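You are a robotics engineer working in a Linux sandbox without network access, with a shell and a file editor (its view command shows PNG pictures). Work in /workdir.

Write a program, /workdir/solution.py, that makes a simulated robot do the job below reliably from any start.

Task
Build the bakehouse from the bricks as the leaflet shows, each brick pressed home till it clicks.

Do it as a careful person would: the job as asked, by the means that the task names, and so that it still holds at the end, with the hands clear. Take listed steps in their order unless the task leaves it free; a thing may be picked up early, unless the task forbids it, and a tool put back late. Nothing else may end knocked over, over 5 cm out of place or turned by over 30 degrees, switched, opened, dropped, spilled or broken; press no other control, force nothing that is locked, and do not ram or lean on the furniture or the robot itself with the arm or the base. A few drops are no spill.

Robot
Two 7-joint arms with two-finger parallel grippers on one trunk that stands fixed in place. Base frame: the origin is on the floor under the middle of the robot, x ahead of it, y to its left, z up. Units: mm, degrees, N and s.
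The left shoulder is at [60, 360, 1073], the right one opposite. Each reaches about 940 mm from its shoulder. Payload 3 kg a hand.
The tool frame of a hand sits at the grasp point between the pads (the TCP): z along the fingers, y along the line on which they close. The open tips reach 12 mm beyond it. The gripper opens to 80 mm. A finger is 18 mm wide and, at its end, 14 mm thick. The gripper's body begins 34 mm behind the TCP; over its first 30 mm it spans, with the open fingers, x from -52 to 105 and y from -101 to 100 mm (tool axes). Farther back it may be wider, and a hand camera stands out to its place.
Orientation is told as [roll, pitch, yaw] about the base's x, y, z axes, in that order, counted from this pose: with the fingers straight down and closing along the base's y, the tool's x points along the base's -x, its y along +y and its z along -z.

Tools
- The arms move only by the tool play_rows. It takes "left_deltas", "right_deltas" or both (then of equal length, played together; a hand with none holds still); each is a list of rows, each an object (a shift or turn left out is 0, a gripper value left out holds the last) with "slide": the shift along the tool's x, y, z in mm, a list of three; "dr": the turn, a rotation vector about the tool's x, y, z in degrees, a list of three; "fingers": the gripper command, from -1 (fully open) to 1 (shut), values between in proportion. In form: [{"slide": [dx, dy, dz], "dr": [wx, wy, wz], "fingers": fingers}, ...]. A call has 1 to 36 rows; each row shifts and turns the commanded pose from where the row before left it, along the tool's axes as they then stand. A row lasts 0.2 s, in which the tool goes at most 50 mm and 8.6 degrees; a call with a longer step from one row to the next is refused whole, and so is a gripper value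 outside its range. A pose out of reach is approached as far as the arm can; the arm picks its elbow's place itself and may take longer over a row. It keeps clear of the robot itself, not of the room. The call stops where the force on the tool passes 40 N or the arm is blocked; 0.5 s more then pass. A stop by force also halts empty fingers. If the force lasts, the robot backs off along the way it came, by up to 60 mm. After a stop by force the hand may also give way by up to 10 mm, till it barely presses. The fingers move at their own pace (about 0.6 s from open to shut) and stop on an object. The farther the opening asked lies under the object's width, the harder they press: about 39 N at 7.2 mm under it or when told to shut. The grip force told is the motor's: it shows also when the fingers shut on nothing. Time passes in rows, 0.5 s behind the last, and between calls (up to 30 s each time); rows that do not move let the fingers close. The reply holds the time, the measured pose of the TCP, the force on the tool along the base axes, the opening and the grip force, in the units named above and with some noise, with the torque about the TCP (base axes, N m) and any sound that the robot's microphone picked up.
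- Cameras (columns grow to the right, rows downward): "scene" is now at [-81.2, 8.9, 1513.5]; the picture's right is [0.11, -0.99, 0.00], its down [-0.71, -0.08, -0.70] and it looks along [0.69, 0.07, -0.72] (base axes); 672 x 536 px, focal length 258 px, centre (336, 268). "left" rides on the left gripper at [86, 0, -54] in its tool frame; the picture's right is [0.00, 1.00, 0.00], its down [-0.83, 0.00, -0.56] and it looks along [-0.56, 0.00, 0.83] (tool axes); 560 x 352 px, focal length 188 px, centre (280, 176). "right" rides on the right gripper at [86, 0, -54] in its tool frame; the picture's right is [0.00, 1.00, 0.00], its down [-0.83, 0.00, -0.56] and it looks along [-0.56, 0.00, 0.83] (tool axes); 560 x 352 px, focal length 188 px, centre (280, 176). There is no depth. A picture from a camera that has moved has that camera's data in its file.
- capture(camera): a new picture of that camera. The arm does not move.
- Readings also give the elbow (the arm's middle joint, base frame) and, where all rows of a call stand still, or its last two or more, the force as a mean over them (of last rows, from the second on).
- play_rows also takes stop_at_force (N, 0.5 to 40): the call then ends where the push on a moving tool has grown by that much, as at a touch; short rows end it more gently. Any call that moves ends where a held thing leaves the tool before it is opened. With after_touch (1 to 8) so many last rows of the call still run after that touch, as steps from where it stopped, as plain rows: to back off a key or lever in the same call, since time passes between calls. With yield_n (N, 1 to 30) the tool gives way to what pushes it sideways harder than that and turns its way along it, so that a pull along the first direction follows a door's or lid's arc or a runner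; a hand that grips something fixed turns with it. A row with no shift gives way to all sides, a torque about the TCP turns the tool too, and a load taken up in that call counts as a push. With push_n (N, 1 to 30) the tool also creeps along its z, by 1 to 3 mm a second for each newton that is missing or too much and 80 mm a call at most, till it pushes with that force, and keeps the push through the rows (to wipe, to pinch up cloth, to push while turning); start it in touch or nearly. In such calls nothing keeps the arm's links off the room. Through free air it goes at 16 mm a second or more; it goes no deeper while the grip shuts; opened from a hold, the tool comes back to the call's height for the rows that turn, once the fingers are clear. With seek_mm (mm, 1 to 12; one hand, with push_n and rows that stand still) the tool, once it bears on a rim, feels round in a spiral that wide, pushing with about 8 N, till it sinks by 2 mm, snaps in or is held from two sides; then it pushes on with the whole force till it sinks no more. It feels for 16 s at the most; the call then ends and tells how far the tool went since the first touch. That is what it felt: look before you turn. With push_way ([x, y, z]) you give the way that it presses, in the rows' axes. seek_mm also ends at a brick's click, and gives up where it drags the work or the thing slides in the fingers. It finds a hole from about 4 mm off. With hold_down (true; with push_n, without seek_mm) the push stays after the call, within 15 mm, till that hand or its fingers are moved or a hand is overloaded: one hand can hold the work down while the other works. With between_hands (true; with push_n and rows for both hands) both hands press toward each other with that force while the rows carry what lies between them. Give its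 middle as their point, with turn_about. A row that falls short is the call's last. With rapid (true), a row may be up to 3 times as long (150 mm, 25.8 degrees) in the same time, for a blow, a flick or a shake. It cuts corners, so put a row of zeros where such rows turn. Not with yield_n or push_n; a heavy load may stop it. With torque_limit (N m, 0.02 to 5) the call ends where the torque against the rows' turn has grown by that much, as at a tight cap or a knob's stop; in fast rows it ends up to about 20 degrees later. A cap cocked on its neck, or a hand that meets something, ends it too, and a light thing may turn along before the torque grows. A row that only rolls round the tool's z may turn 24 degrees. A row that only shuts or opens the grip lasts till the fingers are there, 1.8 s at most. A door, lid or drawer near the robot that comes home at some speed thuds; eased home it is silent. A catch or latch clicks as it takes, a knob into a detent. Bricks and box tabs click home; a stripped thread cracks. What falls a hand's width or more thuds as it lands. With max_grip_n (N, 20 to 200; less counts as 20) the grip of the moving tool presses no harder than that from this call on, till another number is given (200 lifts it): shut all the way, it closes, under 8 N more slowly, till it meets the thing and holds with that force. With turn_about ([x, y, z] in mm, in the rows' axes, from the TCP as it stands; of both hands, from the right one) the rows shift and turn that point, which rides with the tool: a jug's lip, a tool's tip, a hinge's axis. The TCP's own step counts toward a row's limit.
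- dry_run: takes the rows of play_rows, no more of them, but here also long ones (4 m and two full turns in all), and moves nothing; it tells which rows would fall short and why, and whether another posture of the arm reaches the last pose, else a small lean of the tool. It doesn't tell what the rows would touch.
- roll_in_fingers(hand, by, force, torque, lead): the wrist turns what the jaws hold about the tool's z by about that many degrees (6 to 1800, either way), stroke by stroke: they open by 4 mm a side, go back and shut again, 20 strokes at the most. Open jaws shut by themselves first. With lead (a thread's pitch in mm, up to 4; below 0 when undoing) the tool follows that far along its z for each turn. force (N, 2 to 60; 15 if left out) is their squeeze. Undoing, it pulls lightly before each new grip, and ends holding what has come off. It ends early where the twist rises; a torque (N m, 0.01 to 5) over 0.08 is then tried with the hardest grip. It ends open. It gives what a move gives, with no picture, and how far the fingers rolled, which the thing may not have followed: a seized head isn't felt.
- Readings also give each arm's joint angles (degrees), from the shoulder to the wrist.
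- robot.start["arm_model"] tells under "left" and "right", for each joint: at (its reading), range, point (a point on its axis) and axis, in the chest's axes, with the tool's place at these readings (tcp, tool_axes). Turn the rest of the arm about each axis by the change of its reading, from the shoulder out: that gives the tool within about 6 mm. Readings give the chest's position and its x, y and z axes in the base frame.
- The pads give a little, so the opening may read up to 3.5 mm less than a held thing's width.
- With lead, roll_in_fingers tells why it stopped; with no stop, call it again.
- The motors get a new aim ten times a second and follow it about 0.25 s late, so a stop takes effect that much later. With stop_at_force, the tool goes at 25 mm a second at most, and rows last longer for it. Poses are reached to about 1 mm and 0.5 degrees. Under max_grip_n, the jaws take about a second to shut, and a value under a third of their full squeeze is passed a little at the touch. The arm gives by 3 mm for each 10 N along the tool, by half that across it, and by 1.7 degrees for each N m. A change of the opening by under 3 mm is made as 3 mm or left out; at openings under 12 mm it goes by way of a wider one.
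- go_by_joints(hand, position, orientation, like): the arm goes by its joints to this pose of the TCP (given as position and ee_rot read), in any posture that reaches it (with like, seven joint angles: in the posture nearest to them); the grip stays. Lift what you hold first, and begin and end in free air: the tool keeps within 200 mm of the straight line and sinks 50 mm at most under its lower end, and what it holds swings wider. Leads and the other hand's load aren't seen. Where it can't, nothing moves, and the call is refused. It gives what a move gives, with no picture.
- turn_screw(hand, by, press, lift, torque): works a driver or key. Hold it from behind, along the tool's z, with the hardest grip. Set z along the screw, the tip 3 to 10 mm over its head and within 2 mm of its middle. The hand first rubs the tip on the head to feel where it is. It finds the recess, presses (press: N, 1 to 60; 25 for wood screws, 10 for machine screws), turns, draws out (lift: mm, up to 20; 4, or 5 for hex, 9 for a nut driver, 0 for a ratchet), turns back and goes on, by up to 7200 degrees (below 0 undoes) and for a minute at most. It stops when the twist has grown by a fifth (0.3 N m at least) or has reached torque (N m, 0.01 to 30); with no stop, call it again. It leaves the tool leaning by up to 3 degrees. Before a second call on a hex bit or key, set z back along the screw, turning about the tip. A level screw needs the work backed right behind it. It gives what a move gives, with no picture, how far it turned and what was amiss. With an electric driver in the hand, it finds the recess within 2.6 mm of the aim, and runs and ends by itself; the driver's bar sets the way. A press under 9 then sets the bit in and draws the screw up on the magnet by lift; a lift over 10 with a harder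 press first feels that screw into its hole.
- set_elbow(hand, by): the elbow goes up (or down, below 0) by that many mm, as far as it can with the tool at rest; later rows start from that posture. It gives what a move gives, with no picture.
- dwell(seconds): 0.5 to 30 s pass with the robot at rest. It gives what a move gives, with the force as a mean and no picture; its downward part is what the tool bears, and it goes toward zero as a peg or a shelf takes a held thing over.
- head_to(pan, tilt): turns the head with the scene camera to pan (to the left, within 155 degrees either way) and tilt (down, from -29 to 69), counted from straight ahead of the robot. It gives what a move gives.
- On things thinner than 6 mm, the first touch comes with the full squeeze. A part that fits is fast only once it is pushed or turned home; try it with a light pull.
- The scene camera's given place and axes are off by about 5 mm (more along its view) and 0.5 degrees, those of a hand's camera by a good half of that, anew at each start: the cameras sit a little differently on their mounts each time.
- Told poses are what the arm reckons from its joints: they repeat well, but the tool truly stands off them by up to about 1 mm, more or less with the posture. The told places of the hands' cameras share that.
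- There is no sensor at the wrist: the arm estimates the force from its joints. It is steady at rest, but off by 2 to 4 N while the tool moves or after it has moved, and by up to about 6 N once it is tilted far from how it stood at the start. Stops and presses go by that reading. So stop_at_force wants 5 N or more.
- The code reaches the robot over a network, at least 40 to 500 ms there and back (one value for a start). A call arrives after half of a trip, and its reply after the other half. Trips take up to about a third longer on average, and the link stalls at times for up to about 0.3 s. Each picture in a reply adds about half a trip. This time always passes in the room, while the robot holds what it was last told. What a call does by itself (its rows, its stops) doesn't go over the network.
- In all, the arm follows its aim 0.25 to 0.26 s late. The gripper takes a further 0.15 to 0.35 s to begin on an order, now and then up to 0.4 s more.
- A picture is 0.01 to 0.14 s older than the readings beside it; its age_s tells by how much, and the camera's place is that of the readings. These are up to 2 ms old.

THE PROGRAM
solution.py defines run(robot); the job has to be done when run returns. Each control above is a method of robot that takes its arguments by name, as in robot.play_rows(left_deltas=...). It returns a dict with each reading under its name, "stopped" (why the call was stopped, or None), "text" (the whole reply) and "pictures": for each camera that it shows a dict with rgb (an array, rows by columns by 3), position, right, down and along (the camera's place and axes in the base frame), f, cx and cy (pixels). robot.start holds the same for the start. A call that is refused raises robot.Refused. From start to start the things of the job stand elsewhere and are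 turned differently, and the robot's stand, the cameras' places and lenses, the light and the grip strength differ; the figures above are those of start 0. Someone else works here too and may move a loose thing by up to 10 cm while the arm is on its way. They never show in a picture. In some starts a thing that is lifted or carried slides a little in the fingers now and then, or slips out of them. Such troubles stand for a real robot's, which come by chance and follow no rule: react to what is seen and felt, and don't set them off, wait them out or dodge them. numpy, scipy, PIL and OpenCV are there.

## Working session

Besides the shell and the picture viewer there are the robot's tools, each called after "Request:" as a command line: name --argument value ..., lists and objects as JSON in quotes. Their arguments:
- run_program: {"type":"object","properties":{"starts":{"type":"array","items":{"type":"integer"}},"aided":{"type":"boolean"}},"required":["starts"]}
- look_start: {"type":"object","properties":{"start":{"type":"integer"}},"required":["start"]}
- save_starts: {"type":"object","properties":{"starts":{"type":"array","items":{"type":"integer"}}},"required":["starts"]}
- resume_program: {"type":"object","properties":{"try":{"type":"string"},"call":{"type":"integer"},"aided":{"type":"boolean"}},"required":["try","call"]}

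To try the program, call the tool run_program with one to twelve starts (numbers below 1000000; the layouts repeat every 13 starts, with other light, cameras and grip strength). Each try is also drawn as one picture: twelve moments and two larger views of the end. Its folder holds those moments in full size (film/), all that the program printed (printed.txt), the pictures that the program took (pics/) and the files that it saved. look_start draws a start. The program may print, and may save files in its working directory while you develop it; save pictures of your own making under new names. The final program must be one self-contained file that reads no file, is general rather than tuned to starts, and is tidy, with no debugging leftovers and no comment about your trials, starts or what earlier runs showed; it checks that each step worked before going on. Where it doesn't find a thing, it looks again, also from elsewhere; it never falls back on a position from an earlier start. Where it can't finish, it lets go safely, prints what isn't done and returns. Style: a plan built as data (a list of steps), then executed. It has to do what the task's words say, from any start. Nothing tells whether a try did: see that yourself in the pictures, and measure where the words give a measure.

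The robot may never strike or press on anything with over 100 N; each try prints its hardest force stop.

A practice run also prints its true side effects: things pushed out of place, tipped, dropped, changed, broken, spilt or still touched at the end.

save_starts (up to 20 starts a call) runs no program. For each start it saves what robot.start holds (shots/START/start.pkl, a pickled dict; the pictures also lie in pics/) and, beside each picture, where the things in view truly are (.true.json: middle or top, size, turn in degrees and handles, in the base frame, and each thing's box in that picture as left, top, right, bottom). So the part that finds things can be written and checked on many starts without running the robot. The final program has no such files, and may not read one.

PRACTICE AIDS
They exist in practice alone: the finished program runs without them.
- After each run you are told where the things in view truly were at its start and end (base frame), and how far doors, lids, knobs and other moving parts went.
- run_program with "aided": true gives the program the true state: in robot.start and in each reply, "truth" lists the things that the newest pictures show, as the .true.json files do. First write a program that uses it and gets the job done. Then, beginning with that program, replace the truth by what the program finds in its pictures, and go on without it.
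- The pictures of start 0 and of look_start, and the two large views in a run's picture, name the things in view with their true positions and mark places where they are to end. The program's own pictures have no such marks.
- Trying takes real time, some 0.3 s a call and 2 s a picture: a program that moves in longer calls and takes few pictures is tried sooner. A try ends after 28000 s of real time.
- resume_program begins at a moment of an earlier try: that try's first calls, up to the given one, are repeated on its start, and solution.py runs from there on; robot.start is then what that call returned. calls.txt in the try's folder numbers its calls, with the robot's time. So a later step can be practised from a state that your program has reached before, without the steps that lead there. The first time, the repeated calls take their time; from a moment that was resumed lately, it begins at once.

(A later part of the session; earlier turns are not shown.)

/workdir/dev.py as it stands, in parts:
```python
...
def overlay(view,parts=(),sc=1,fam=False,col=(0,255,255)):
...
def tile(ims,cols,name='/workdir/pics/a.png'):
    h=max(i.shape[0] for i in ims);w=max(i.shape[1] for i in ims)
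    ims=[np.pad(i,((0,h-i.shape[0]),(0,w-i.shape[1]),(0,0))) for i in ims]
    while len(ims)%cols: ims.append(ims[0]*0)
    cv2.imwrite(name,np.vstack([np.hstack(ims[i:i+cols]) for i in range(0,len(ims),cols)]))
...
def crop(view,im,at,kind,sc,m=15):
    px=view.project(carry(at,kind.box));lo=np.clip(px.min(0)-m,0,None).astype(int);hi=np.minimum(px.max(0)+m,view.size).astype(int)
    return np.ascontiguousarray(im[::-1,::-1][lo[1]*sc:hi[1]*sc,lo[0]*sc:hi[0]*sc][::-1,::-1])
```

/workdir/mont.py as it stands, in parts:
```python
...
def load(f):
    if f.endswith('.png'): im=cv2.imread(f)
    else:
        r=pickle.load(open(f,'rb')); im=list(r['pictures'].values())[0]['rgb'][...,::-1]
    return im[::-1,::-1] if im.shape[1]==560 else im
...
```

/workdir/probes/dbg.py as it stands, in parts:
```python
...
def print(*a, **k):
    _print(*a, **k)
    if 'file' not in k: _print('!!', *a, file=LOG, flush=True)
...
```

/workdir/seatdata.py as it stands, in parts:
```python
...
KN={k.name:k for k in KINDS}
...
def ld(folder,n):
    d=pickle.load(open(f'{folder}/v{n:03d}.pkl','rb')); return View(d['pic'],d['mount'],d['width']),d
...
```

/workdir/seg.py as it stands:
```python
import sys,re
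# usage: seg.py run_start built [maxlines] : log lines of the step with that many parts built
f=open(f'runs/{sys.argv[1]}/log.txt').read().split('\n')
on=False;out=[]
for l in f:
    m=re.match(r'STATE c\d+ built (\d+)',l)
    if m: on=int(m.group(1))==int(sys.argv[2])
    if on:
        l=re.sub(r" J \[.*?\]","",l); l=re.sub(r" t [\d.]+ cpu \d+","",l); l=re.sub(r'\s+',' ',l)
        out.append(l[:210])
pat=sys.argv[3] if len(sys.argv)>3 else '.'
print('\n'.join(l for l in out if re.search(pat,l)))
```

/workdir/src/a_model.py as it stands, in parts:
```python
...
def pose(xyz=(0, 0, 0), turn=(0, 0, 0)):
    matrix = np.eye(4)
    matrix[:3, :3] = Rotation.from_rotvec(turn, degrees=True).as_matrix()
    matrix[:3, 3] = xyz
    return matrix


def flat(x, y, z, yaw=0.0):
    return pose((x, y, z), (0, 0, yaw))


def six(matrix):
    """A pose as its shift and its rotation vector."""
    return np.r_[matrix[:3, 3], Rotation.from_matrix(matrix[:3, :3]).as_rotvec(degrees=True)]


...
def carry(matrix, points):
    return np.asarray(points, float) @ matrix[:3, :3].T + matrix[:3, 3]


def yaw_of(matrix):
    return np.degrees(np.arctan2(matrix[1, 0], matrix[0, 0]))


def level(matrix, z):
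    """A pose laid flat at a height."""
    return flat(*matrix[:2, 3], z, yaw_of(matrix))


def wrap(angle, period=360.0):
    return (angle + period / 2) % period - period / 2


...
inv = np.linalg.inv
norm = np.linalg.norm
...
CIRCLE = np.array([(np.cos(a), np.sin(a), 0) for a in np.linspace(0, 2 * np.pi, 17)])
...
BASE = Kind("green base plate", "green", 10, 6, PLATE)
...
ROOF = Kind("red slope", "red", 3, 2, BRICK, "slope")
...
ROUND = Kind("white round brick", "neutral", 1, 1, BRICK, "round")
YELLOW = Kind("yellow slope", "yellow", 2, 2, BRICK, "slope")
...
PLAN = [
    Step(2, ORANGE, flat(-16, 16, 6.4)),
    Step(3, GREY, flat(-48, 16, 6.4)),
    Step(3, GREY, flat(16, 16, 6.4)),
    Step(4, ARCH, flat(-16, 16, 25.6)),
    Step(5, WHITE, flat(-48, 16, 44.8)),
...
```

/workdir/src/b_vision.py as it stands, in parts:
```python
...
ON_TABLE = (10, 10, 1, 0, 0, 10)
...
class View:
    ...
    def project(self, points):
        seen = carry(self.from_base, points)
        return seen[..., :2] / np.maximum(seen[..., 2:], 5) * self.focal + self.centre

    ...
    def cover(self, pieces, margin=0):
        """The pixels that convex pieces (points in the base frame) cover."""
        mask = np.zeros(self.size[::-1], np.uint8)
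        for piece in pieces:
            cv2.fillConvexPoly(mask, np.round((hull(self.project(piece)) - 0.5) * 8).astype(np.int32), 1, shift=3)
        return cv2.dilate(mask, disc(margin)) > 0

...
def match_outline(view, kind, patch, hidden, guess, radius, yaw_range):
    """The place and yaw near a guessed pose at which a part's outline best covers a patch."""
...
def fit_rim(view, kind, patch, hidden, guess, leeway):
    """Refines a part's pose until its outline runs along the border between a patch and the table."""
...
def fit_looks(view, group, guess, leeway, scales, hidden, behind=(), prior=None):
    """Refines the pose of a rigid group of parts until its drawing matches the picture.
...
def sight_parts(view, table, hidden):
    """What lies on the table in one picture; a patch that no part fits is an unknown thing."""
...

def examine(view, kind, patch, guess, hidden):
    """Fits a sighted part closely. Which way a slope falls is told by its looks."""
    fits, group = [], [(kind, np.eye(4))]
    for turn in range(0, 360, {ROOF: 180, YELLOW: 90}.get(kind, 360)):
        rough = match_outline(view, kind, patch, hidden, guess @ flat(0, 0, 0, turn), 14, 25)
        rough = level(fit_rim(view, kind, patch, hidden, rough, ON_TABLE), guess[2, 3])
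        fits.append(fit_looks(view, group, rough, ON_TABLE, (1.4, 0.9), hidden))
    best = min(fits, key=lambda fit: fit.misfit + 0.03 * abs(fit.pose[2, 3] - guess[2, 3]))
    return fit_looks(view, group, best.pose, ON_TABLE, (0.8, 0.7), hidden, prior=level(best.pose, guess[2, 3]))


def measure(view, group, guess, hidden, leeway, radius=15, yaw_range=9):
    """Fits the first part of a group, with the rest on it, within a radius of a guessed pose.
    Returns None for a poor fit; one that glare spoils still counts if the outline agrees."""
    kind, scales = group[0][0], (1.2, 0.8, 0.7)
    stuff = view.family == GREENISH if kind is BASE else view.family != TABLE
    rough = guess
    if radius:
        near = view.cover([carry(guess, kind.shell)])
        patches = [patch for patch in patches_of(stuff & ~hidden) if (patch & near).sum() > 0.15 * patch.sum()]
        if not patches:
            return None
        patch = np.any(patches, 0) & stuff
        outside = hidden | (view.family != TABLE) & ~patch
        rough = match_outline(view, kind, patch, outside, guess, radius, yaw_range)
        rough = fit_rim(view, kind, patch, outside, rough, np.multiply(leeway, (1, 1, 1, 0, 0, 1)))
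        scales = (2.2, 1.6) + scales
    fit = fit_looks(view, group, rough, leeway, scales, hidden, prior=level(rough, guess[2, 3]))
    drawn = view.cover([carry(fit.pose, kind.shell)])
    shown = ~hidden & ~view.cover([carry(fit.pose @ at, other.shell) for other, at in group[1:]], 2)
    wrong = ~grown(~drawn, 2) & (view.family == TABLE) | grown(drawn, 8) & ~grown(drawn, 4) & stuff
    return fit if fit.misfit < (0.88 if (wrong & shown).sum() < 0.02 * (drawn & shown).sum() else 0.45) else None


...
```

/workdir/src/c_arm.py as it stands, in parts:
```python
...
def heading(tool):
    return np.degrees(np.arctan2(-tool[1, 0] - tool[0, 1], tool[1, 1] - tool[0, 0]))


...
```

```bash
cd /workdir && export OMP_NUM_THREADS=1 OPENBLAS_NUM_THREADS=1 && cat > t33.py <<'E'
from seatdata import *
from multiprocessing import Pool
def excases(runs,kinds=None):
    for f in sorted(sum((glob.glob(f'runs/{r:03d}_*/log.txt') for r in runs),[])):
        for l in open(f):
            m=re.match(r'  look v(\d+)',l)
            if m: n=int(m[1])
            m=re.match(r'  examine .* -> (.*?) \[(.*?)\] (\S+) \| (.*?) \[(.*?)\] (\S+)',l)
            if m and (not kinds or KN[m[1]] in kinds): yield f[:-8],n,m[1],np.array(m[2].split(),float),float(m[3]),np.array(m[5].split(','),float),float(m[6])
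def prep(c):
    folder,n,kn,p,mis,t,yaw=c; kind=KN[kn]; v,d=ld(folder,n)
    things=[(BASE,d['base'])]+[(s.kind,d['base']@s.at) for s in PLAN[:d['built']]] if d['base'] is not None else []
    cov=lambda m:v.cover([carry(at,k.shell) for k,at in things],m)
    ss=sight_parts(v,d['table'],v.blind|cov(5))
    s=min(ss,key=lambda s:norm(s.pose[:2,3]-t[:2]))
    return v,d,kind,s,v.blind|cov(3)
def one(c):
    folder,n,kn,p,mis,t,yaw=c
    try: v,d,kind,s,hidden=prep(c)
    except ValueError: return None
    guess=level(s.pose,d['table']) if s.kind.shape==kind.shape else flat(*t[:2],d['table'],yaw)
    t0=time.time()
    fit=examine(v,kind,s.patch,guess,hidden)
    e=carry(inv(flat(*t[:2],0,heading(v.tool))),fit.pose[:3,3])
    return folder[5:],n,kn,e[0],e[1],fit.pose[2,3]-d['table'],wrap(yaw_of(fit.pose)-yaw,kind.period)*(kind is not ROUND),fit.misfit,mis,time.time()-t0
if __name__=='__main__':
    kinds=[globals()[k] for k in sys.argv[1:]]
    rs=[r for r in Pool(2).map(one,list(excases((24,25,26),kinds))) if r]
    for r in rs:
        if np.hypot(r[3],r[4])>2.2 or abs(r[6])>3 or r[7]>0.6 or r[8]>0.6: print(*r[:3],np.array(r[3:]))
    a=np.array([r[3:] for r in rs]); print(len(rs),'med',np.median(a,0),'p90',np.percentile(abs(a),90,0))
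E
python t33.py ROOF YELLOW
```

```text
024_start0 102 red slope [0.73 0.28 1.69 0.31 0.43 0.73 0.2 ]
024_start0 113 yellow slope [-2.54  0.37  2.87  2.14  0.47  0.36  0.28]
024_start0 114 red slope [-4.36 -0.4   0.91  0.24  0.57  0.43  0.16]
024_start0 117 red slope [-11.45  -0.89   0.33 178.99   0.83   0.52   0.17]
024_start0 123 red slope [-0.82 -0.52  1.13  0.55  0.64  0.54  0.16]
024_start0 129 red slope [-10.39  -1.01  -0.5  179.15   0.86   0.55   0.2 ]
024_start0 135 red slope [-0.67 -0.31  1.16 -0.55  0.67  0.53  0.18]
024_start1 66 red slope [-3.19  0.85 -1.17 -0.09  0.69  0.37  0.19]
024_start1 82 yellow slope [   8.22   -0.42    0.53 -179.5     0.61    0.4     0.28]
024_start2 195 red slope [ -2.03   0.33  -0.54 178.2    0.68   0.35   0.21]
024_start3 60 red slope [-0.29 -0.07 -0.58  0.55  0.3   0.66  0.18]
024_start3 62 red slope [-0.47  0.02  0.16  0.48  0.26  0.67  0.2 ]
024_start4 28 red slope [-4.24 -0.1   0.53  0.4   0.54  0.34  0.19]
024_start4 88 red slope [-3.73 -0.52  0.18  0.08  0.6   0.37  0.19]
024_start7 139 red slope [-0.71  0.76 -0.51  0.13  0.61  0.32  0.19]
026_start13 68 red slope [-4.61  0.71  1.14 -1.18  0.83  0.83  0.14]
026_start14 81 red slope [-2.33  0.21 -1.27  0.05  0.7   0.7   0.14]
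026_start14 99 yellow slope [ -5.47  -0.55  -0.35 178.57   0.76   0.76   0.23]
026_start14 101 yellow slope [-0.93  0.43  0.44  0.06  0.66  0.66  0.2 ]
026_start23 70 red slope [   7.69   -0.64   -0.76 -179.72    0.63    0.63    0.17]
026_start30 30 red slope [-2.37  0.37  0.66 -0.47  0.49  0.49  0.12]
122 med [ 0.15  0.03 -0.26  0.09  0.34  0.34  0.18] p90 [2.3  0.84 1.26 0.68 0.61 0.54 0.28]
```

```bash
cd /workdir && export OMP_NUM_THREADS=1 OPENBLAS_NUM_THREADS=1 && cat > t34.py <<'E'
from t33 import *
want=[tuple(a.split(':')) for a in sys.argv[1:]]
ims=[]
for c in excases((24,25,26),[ROOF,YELLOW]):
    if (c[0][6:8],c[0].split('start')[1],str(c[1])) not in want: continue
    folder,n,kn,p,mis,t,yaw=c
    v,d,kind,s,hidden=prep(c); tr=flat(*t[:2],d['table'],yaw)
    rough=match_outline(v,kind,s.patch,hidden,tr,14,25); r2=level(fit_rim(v,kind,s.patch,hidden,rough,ON_TABLE),d['table'])
    f=fit_looks(v,[(kind,np.eye(4))],tr,ON_TABLE,(1.4,0.9,0.8,0.7),hidden)
    print(folder,n,six(inv(tr)@rough)[[0,1,5]],six(inv(tr)@r2)[[0,1,5]],'from truth',six(inv(tr)@f.pose)[[0,1,2,5]],round(f.misfit,2))
    for im in (overlay(v,[],4),overlay(v,[(kind,tr)],4,True)): ims.append(crop(v,im,tr,kind,4,8))
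tile(ims,6)
E
python t34.py 26:23:70 26:13:68 26:14:99 26:14:81 24:0:117 24:1:82 24:2:195 24:4:28 24:4:88
```

```text
runs/024_start0 117 [ 0.73 -0.43  0.  ] [-7.22 -0.43 -1.67] from truth [-0.58 -0.93  1.8   0.6 ] 0.43
runs/024_start1 82 [1.05 0.95 0.  ] [ 3.96  0.45 -0.05] from truth [-1.06  0.47  0.43 -0.17] 0.37
runs/024_start2 195 [ 2.54 -0.25 -0.  ] [ 4.35  0.09 -1.71] from truth [ 0.06  0.08 -1.08  0.3 ] 0.32
runs/024_start4 28 [1.04 0.48 0.  ] [4.83 0.43 0.56] from truth [0.7  0.11 0.5  0.47] 0.31
runs/024_start4 88 [ 1.2   0.43 -0.  ] [4.46 0.45 0.88] from truth [0.52 0.45 0.87 0.41] 0.37
runs/026_start13 68 [0.65 1.1  0.  ] [-5.15  0.76 -1.37] from truth [ 1.25  0.41 -0.82  0.85] 0.41
runs/026_start14 81 [ 1.51 -0.58  0.  ] [ 3.26 -0.39 -0.12] from truth [-0.07 -0.26  0.16  0.14] 0.37
runs/026_start14 99 [ 0. -0.  0.] [-4.18  0.72 -0.62] from truth [-0.17 -0.61  0.53 -0.04] 0.31
runs/026_start23 70 [0.96 0.85 0.  ] [ 3.52  0.85 -0.29] from truth [ 0.23  0.76 -0.35 -0.18] 0.43
```

View /workdir/pics/a.png

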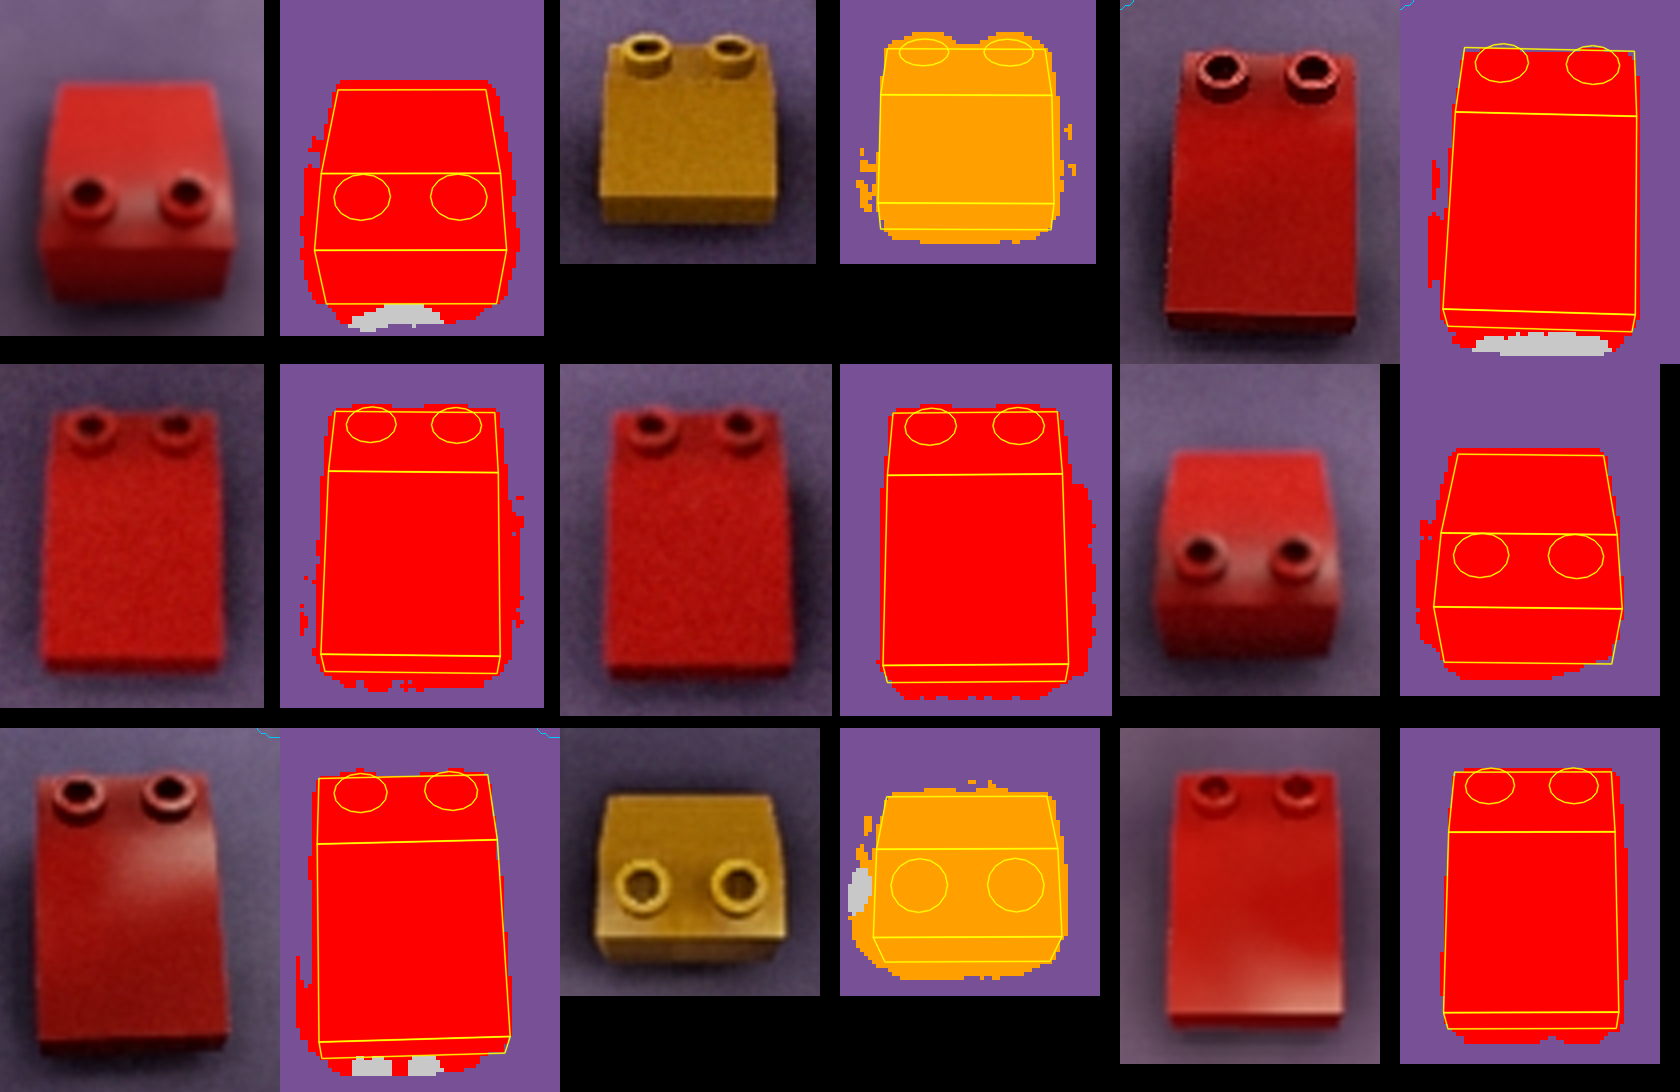

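```bash
cd /workdir && export OMP_NUM_THREADS=1 OPENBLAS_NUM_THREADS=1 && cp -r src src_026 && python - <<'E'
s=open('src/b_vision.py').read()
old=s[s.index('def examine('):s.index('def measure(')]
new='''def examine(view, kind, patch, guess, hidden):
    """Fits a sighted part closely. Which way a slope falls is told by its looks."""
    fits, group = [], [(kind, np.eye(4))]
    for turn in range(0, 360, {ROOF: 180, YELLOW: 90}.get(kind, 360)):
        rough = match_outline(view, kind, patch, hidden, guess @ flat(0, 0, 0, turn), 14, 25)
        rough = fit_looks(view, group, rough, (10, 10, 0, 0, 0, 10), (2.5, 1.8, 1.3), hidden).pose
        fits.append(fit_looks(view, group, rough, ON_TABLE, (0.9, 0.8, 0.7), hidden))
    return min(fits, key=lambda fit: fit.misfit + 0.03 * abs(fit.pose[2, 3] - guess[2, 3]))


'''
open('src/b_vision.py','w').write(s.replace(old,new))
E
python t33.py ROOF YELLOW; python t33.py ORANGE GREY ARCH WHITE BEAM RED BLACK BROWN ROUND
```

```text
024_start0 102 red slope [0.53 0.25 1.25 0.13 0.41 0.73 0.29]
024_start3 60 red slope [-0.26 -0.13 -0.41  0.53  0.3   0.66  0.23]
024_start3 62 red slope [-0.44  0.02  0.1   0.52  0.27  0.67  0.23]
026_start13 68 red slope [ 1.2   0.39 -0.67  0.81  0.41  0.83  0.3 ]
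026_start14 81 red slope [0.01 0.28 0.21 0.13 0.37 0.7  0.31]
026_start14 99 yellow slope [-0.11 -0.6   0.4  -0.01  0.32  0.76  0.53]
026_start14 101 yellow slope [0.61 0.39 0.72 0.06 0.37 0.66 0.51]
026_start23 70 red slope [-0.07 -0.75 -0.56 -0.13  0.44  0.63  0.28]
122 med [ 0.19  0.02 -0.12  0.1   0.33  0.34  0.3 ] p90 [1.23 0.86 1.45 0.61 0.44 0.54 0.51]
024_start0 70 white brick [-2.32  0.68  3.11  0.4   0.27  0.26  0.08]
024_start10 86 grey brick [-0.79  0.54  0.38 -0.41  0.6   0.85  0.16]
024_start10 137 grey brick [-0.76  0.46  0.6  -0.18  0.58  0.63  0.08]
024_start10 162 grey brick [-0.55 -0.06 -0.21  0.28  0.55  0.62  0.11]
024_start10 193 grey brick [-0.72  0.48 -0.2   0.02  0.64  0.68  0.09]
024_start10 230 grey brick [-0.58  0.3  -0.14 -0.25  0.64  0.75  0.12]
024_start10 261 grey brick [-0.5   0.29 -0.44 -0.5   0.65  0.84  0.13]
024_start6 73 brown brick [ 3.09  0.13 -1.68 -0.56  0.3   0.29  0.13]
024_start8 35 white brick [-0.46 -0.28 -0.35  0.04  0.4   0.79  0.15]
026_start21 76 black brick [-1.02  0.08  1.3  -1.01  0.85  0.84  0.11]
026_start22 60 white arch [-0.12 -0.78  0.29 -0.25  0.31  0.75  0.22]
026_start23 46 grey brick [0.82 0.53 0.11 0.22 0.34 0.79 0.12]
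026_start23 88 brown brick [ 0.69 -0.19 -0.33  0.36  0.64  0.64  0.11]
026_start25 22 black brick [ 2.81 -0.   -2.53 -0.2   0.26  0.27  0.13]
344 med [ 0.06 -0.06 -0.36  0.    0.32  0.33  0.13] p90 [1.29 0.81 1.49 0.61 0.43 0.45 0.22]
```

```bash
cd /workdir && export OMP_NUM_THREADS=1 OPENBLAS_NUM_THREADS=1 && cat > t35.py <<'E'
from t33 import *
def two(c):
    folder,n,kn,p,mis,t,yaw=c
    try: view,d,kind,s,hidden=prep(c)
    except ValueError: return None
    guess=level(s.pose,d['table']) if s.kind.shape==kind.shape else flat(*t[:2],d['table'],yaw)
    fits, group = [], [(kind, np.eye(4))]
    for turn in range(0, 360, {ROOF: 180, YELLOW: 90}.get(kind, 360)):
        rough = match_outline(view, kind, s.patch, hidden, guess @ flat(0, 0, 0, turn), 14, 25)
        rough = fit_looks(view, group, rough, (10, 10, 0, 0, 0, 10), (2.5, 1.8, 1.3), hidden).pose
        f=fit_looks(view, group, rough, ON_TABLE, (0.9, 0.8, 0.7), hidden); fits.append(f.misfit+ 0.03 * abs(f.pose[2, 3] - guess[2, 3]))
    fits.sort(); return fits[1]-fits[0],fits[0],folder,n,kn
if __name__=='__main__':
    rs=sorted(r for r in Pool(2).map(two,list(excases((24,25,26),[ROOF,YELLOW]))) if r)
    for r in rs[:8]: print(r)
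    print(np.median([r[0] for r in rs]))
E
python t35.py
```

```text
(np.float64(0.04761259629365555), np.float64(0.355799794943847), 'runs/024_start2', 214, 'yellow slope')
(np.float64(0.05604528187522878), np.float64(0.4536035669745195), 'runs/024_start0', 114, 'red slope')
(np.float64(0.06548811190338144), np.float64(0.29829712294815863), 'runs/026_start22', 128, 'yellow slope')
(np.float64(0.0726171956132316), np.float64(0.3194692569645315), 'runs/026_start28', 84, 'yellow slope')
(np.float64(0.09055089047190107), np.float64(0.4589174775367599), 'runs/026_start23', 70, 'red slope')
(np.float64(0.10755671350854301), np.float64(0.5213739858171073), 'runs/024_start10', 80, 'red slope')
(np.float64(0.1287346063554321), np.float64(0.3710561148769341), 'runs/024_start0', 94, 'red slope')
(np.float64(0.1314772035581973), np.float64(0.33604547724003964), 'runs/024_start6', 85, 'yellow slope')
0.3418691354547121
```

```bash
cd /workdir && export OMP_NUM_THREADS=1 OPENBLAS_NUM_THREADS=1 && cat > t35.py <<'E'
from t33 import *
def hole_contrast(view, kind, at):
    def brightness(radius):
        pixels = view.project(carry(at, kind.holes[:, None] + radius * CIRCLE))
        return cv2.remap(view.logs.max(-1), np.float32(pixels - 0.5), None, cv2.INTER_LINEAR).mean(1)
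    return (brightness(3.8) - brightness(1.2)).min()
def two(c):
    folder,n,kn,p,mis,t,yaw=c
    try: view,d,kind,s,hidden=prep(c)
    except ValueError: return None
    guess=level(s.pose,d['table']) if s.kind.shape==kind.shape else flat(*t[:2],d['table'],yaw)
    fits, group = [], [(kind, np.eye(4))]
    for turn in range(0, 360, {ROOF: 180, YELLOW: 90}.get(kind, 360)):
        rough = match_outline(view, kind, s.patch, hidden, guess @ flat(0, 0, 0, turn), 14, 25)
        rough = fit_looks(view, group, rough, (10, 10, 0, 0, 0, 10), (2.5, 1.8, 1.3), hidden).pose
        f=fit_looks(view, group, rough, ON_TABLE, (0.9, 0.8, 0.7), hidden); fits.append((f.misfit+ 0.03 * abs(f.pose[2, 3] - guess[2, 3]),hole_contrast(view,kind,f.pose)))
    fits.sort(); return fits[1][0]-fits[0][0],fits[0][1],max(f[1] for f in fits[1:]),folder,n,kn
if __name__=='__main__':
    rs=sorted(r for r in Pool(2).map(two,list(excases((24,25,26),[ROOF,YELLOW]))) if r)
    for r in rs[:8]: print(np.array(r[:3]),r[3:])
    a=np.array([r[:3] for r in rs]); print(np.sort(a[:,1])[:10],np.sort(a[:,2])[-10:],np.sort(a[:,0]+a[:,1]-a[:,2])[:10])
E
python t35.py
```

```text
[0.05 1.45 1.44] ('runs/024_start2', 214, 'yellow slope')
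[0.06 0.44 0.  ] ('runs/024_start0', 114, 'red slope')
[0.07 0.81 0.81] ('runs/026_start22', 128, 'yellow slope')
[0.07 1.01 0.99] ('runs/026_start28', 84, 'yellow slope')
[ 0.09  0.4  -0.  ] ('runs/026_start23', 70, 'red slope')
[0.11 0.77 0.  ] ('runs/024_start10', 80, 'red slope')
[ 0.13  0.77 -0.  ] ('runs/024_start0', 94, 'red slope')
[0.13 0.89 0.89] ('runs/024_start6', 85, 'yellow slope')
[0.39 0.4  0.42 0.44 0.46 0.46 0.46 0.47 0.48 0.48] [0.23 0.25 0.35 0.4  0.79 0.81 0.89 0.99 1.   1.44] [0.06 0.07 0.09 0.13 0.17 0.25 0.49 0.5  0.54 0.62]
```

```bash
cd /workdir && for f in runs/024_start2 runs/024_start4 runs/026_start19 runs/026_start22 runs/026_start24; do echo $f; grep -n -B4 -A7 'RAISED\|left the' $f/log.txt | grep 'look\|RAISED\|left the\|MAP\|examine\|heard' | sed -E 's/ J \[[^]]*\]//; s/ cpu [0-9]+//' | cut -c1-190 | grep -v MAP; done
```

```text
runs/024_start2
485-  look v175 c660 right at [ 802.7 -406.6  793.6] -7 t 1513.6
487:   play c661 r 17  at [ 771.2 -315.4  860.8] off [212.1  -82.28   0.3   -0.09  -0.44  66.18] F [-1.1, -0.6, 0.8] w 0.0 stopped in row 7 (right hand): the held thing left the tool; the co
489-  look v176 c664 right at [ 731.7 -317.5  915.4] -176 t 1523.4
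490-  look v177 c666 right at [ 797.  -420.2  789.3] -7 t 1531.4
491:!! While recovering: the red brick has left the fingers.
492-  look v178 c669 right at [ 756.3 -416.5  914.9] 175 t 1540.0
495-  look v179 c671 right at [ 843.4 -353.3  810.9] -7 t 1548.1
496-  examine red brick -> red brick [ 840.48 -355.44  739.22    0.      0.     -6.54] 0.32 | red two-by-two brick [839.0, -356.0, 752.0] 173.0
615-  look v191 c815 right at [ 598.1 -416.9  789.6] -179 t 1799.8
617:   play c816 r 17  at [ 638.7 -307.7  857.9] off [166.13  52.01   0.69  -0.37   0.01 -54.84] F [0.1, -2.2, 0.3] w 0.0 stopped in row 8 (right hand): the held thing left the tool; the com
619-  look v192 c819 right at [ 667.2 -304.6  915. ] -175 t 1807.1
620-  look v193 c821 right at [ 611.7 -417.8  786.2] 151 t 1811.2
621:!! While recovering: the red slope has left the fingers.
622-  look v194 c824 right at [ 666.6 -423.2  915.7] 174 t 1816.5
625-  look v195 c826 right at [ 618.2 -338.2  808. ] 161 t 1820.7
626-  examine red slope -> red slope [ 623.25 -342.99  739.05    0.      0.    -20.67] 0.35 | red two-by-three sloped br [623.0, -343.0, 752.0] -21.0
runs/024_start4
125-  look v040 c138 left at [693.1 166.5 790.4] -22 t 288.3
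127:   play c139 l 13  at [684.3  43.1 795.3] off [163.76   1.18  -1.57   0.13   0.44 -40.91] F [0.5, 2.6, 0.0] w 0.0 stopped in row 6 (left hand): the held thing left the tool; the comman [
129-  look v041 c142 left at [648.3  60.5 915.2] 153 t 297.1
130-  look v042 c144 left at [689.  178.9 786.3] 8 t 305.9
131:!! While recovering: the orange plate has left the fingers.
132-  look v043 c147 left at [650.5 190.3 915.6] 164 t 314.7
135-  look v044 c149 left at [689.3  97.7 811.8] -129 t 320.3
136-  examine orange plate -> orange plate [689.46  97.42 739.43   0.     0.   -38.78] 0.28 | orange two-by-two building [690.0, 98.0, 745.0] 141.0
297-  look v070 c312 left at [883.4 360.7 791.2] -30 t 595.2
299:   play c313 l 19  at [828.6 236.9 852.9] off [-139.5   365.07   36.29    5.67    0.04   20.29] F [-1.6, -0.2, -0.1] w 0.0 stopped in row 7 (left hand): the held thing left the tool; the
301-  look v071 c316 left at [789.1 242.6 915.5] 171 t 605.4
302-  look v072 c318 left at [794.1 360.1 785.7] -31 t 612.7
303:!! While recovering: the long brown plate has left the fingers.
304-  look v073 c321 left at [754.1 360.2 915.9] 180 t 619.8
307-  look v074 c323 left at [838.3 297.9 806.3] -25 t 627.3
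308-  examine long brown plate -> long brown plate [851.7  291.93 739.77   0.     0.   -25.38] 0.33 | brown two-by-eight buildin [851.0, 292.0, 745.0] -25.0
runs/026_start19
234-  look v061 c240 right at [ 684.7 -218.2  791.6] 94 t 474.5
236:   play c241 RAISED at [ 692.8 -186.6  833.3] stopped in row 4 (right hand): the held thing left the tool; the commanded pose is now the measured one
237:!! Trying again, since the white brick has left the fingers.
238-  look v062 c244 right at [ 653.9 -196.9  914.7] -165 t 481.6
241-  look v063 c246 right at [ 685.9 -217.5  814.1] 94 t 487.8
242-  examine x -> white brick [ 684.94 -218.15  738.96    0.      0.      3.43] 0.26 | white two-by-two brick [685.0, -218.0, 752.0] -176.0
runs/026_start22
441-  look v096 c450 right at [ 761.1 -524.8  794.1] 22 t 789.4
443:   play c451 RAISED at [ 700.8 -167.4  881. ] stopped in row 14 (right hand): the held thing left the tool; the commanded pose is now the measured one
444:!! Trying again, since the black brick has left the fingers.
445-  look v097 c454 right at [ 662.5 -178.5  915. ] -163 t 798.8
448-  look v098 c457 left at [750.1 397.3 914.6] -177 t 812.3
449-  look v099 c459 left at [750.1 227.2 913.9] 169 t 815.0
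450-  look v100 c461 left at [753.5  55.9 913.9] 156 t 817.8
451-  look v101 c464 right at [ 750.4 -398.4  915.4] 177 t 830.1
runs/026_start24
397-  look v079 c393 left at [634.9 359.7 795.8] 4 t 747.8
399:   play c394 RAISED at [650.5 262.4 884.7] stopped in row 9 (left hand): the held thing left the tool; the commanded pose is now the measured one
400:!! Trying again, since the brown brick has left the fingers.
401-  look v080 c397 left at [660.7 260.1 914.1] 170 t 757.6
404-  look v081 c399 left at [654.4 494.7 914.4] -167 t 761.0
405-  look v082 c401 left at [668.2 320.5 914.2] 176 t 764.1
406-  look v083 c403 left at [641.5 153.4 914.3] 160 t 767.2
```

```bash
cd /workdir && python seg.py 026_start22 10 'look|MAP|examine|RAISED|!!|PERF|heard' | cut -c1-200 | head -24; python seg.py 026_start24 11 'look|MAP|examine|RAISED|!!|PERF|heard' | cut -c1-200 | head -18; grep -i -h 'slip\|someone\|moved' runs/026_start22/printed.txt runs/026_start24/printed.txt | head
```

```text
 look v095 c445 right at [ 763.5 -525.7 805.3] 22
 examine x -> black brick [ 761.23 -525.03 737.5 0. 0. 22.13] 0.27 | black two-by-two brick [759.0, -525.0, 752.0] -67.0
PERFORM Carry right black brick [ 761.23 -525.03 22.13] tilt 0 step
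 look v096 c450 right at [ 761.1 -524.8 794.1] 22
 play c451 RAISED at [ 700.8 -167.4 881. ] stopped in row 14 (right hand): the held thing left the tool; the commanded pose is now the measured one
!! Trying again, since the black brick has left the fingers.
 look v097 c454 right at [ 662.5 -178.5 915. ] -163
MAP 739.7 [('brown brick', [750.0, 58.0], 0.87, 1), ('white round brick', [589.0, -53.0], 0.92, 1), ('yellow slope', [859.0, -451.0], 0.82, 1), ('black brick', [715.0, -213.0], 0.3, 1)]
 look v098 c457 left at [750.1 397.3 914.6] -177
 look v099 c459 left at [750.1 227.2 913.9] 169
 look v100 c461 left at [753.5 55.9 913.9] 156
 look v101 c464 right at [ 750.4 -398.4 915.4] 177
 look v102 c466 right at [ 751. -228. 915.3] -169
 look v103 c468 right at [753.8 -55.9 914.6] -157
 look v104 c470 right at [ 716.8 -215.1 814. ] 111
 examine x -> black brick [ 713.96 -211.53 737.46 0. 0. 21.98] 0.35 | black two-by-two brick [714.0, -213.0, 752.0] -68.0
PERFORM Carry right black brick [ 713.96 -211.53 21.98] tilt 0 [ 735. -255. 111.98]
 look v105 c475 right at [ 715.2 -214.6 792.4] 112
 look v106 c477 right at [ 736.5 -258.1 786.4] 113
 look v107 c483 right at [ 734.7 -254.1 814.3] 112
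 examine x -> black brick [ 735.82 -255.87 738.91 0. 0. 22.24] 0.41 | black two-by-two brick [736.0, -257.0, 752.0] -68.0
 look v108 c486 left at [690.4 444.3 913.9] -172
 look v109 c488 left at [689.9 275.3 914.3] 172
 look v110 c490 left at [693. 105.5 914. ] 158
 look v078 c388 left at [648.9 360.6 811.2] -1
 examine x -> brown brick [634.62 360.26 739.48 0. 0. 3.9 ] 0.42 | brown two-by-two brick [634.0, 361.0, 752.0] 4.0
PERFORM Carry left brown brick [634.62 360.26 3.9 ] tilt 15 step
 look v079 c393 left at [634.9 359.7 795.8] 4
 play c394 RAISED at [650.5 262.4 884.7] stopped in row 9 (left hand): the held thing left the tool; the commanded pose is now the measured one
!! Trying again, since the brown brick has left the fingers.
 look v080 c397 left at [660.7 260.1 914.1] 170
MAP 739.65 [('white round brick', [769.0, 277.0], 0.89, 1), ('yellow slope', [665.0, -263.0], 0.9, 1)]
 look v081 c399 left at [654.4 494.7 914.4] -167
 look v082 c401 left at [668.2 320.5 914.2] 176
 look v083 c403 left at [641.5 153.4 914.3] 160
 look v084 c407 right at [ 654.8 -493.5 913.8] 167
 look v085 c409 right at [ 668.6 -320.8 914.3] -177
 look v086 c411 right at [ 642.6 -153.2 914.9] -161
 look v087 c414 left at [658.1 296.3 813.7] -12
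 examine x -> brown brick [643.79 300.81 738.95 0. 0. -15.33] 0.4 | brown two-by-two brick [644.0, 301.0, 752.0] -15.0
PERFORM Carry left brown brick [643.79 300.81 -15.33] tilt 15 step
 look v088 c419 left at [643.1 301. 795.1] -15
```

```bash
cd /workdir && python - <<'E'
import pickle
d=pickle.load(open('/workdir/runs/026_start23/v098.pkl','rb'))
for t in d['truth']:
    if 'round' in t['name'] or 'yellow' in t['name']: print(t)
E
grep -n STATE runs/026_start23/log.txt; grep -n STATE runs/026_start19/log.txt
```

```text
{'name': 'yellow two-by-two sloped brick', 'centre': [852.0, -264.0, 752.0], 'size': [32.0, 32.0, 23.0], 'yaw': -26.0, 'tilt': 0, 'foot_top_z': [740.0, 763.0]}
{'name': 'white round brick', 'centre': [653.0, 32.0, 910.0], 'size': [16.0, 16.0, 23.0], 'yaw': 55.0, 'tilt': 36, 'foot_top_z': [895.0, 925.0]}
45:STATE c48 built 0 next orange plate
57:STATE c61 built 0 next orange plate
69:STATE c74 built 0 next orange plate
82:STATE c89 built 0 next orange plate
92:STATE c100 built 0 next orange plate
100:STATE c109 built 0 next orange plate
138:STATE c151 built 1 next grey brick
161:STATE c174 built 2 next grey brick
184:STATE c194 built 3 next white arch
208:STATE c217 built 4 next white brick
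231:STATE c236 built 5 next white brick
254:STATE c259 built 6 next long brown plate
279:STATE c281 built 7 next red brick
308:STATE c314 built 8 next red slope
331:STATE c340 built 8 next red slope
354:STATE c359 built 9 next red slope
378:STATE c383 built 10 next black brick
401:STATE c403 built 11 next brown brick
424:STATE c423 built 12 next white round brick
570:STATE c621 built 12 next white round brick
611:STATE c659 built 12 next white round brick
654:STATE c700 built 13 next yellow slope
666:STATE c713 built 13 next yellow slope
67:STATE c74 built 0 next orange plate
79:STATE c87 built 0 next orange plate
92:STATE c102 built 0 next orange plate
102:STATE c113 built 0 next orange plate
134:STATE c144 built 1 next grey brick
157:STATE c167 built 2 next grey brick
181:STATE c191 built 3 next white arch
205:STATE c211 built 4 next white brick
228:STATE c232 built 5 next white brick
240:STATE c244 built 5 next white brick
263:STATE c266 built 6 next long brown plate
296:STATE c299 built 7 next red brick
319:STATE c318 built 8 next red slope
343:STATE c341 built 9 next red slope
368:STATE c366 built 10 next black brick
391:STATE c387 built 11 next brown brick
403:STATE c401 built 11 next brown brick
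426:STATE c424 built 12 next white round brick
458:STATE c454 built 13 next yellow slope
```

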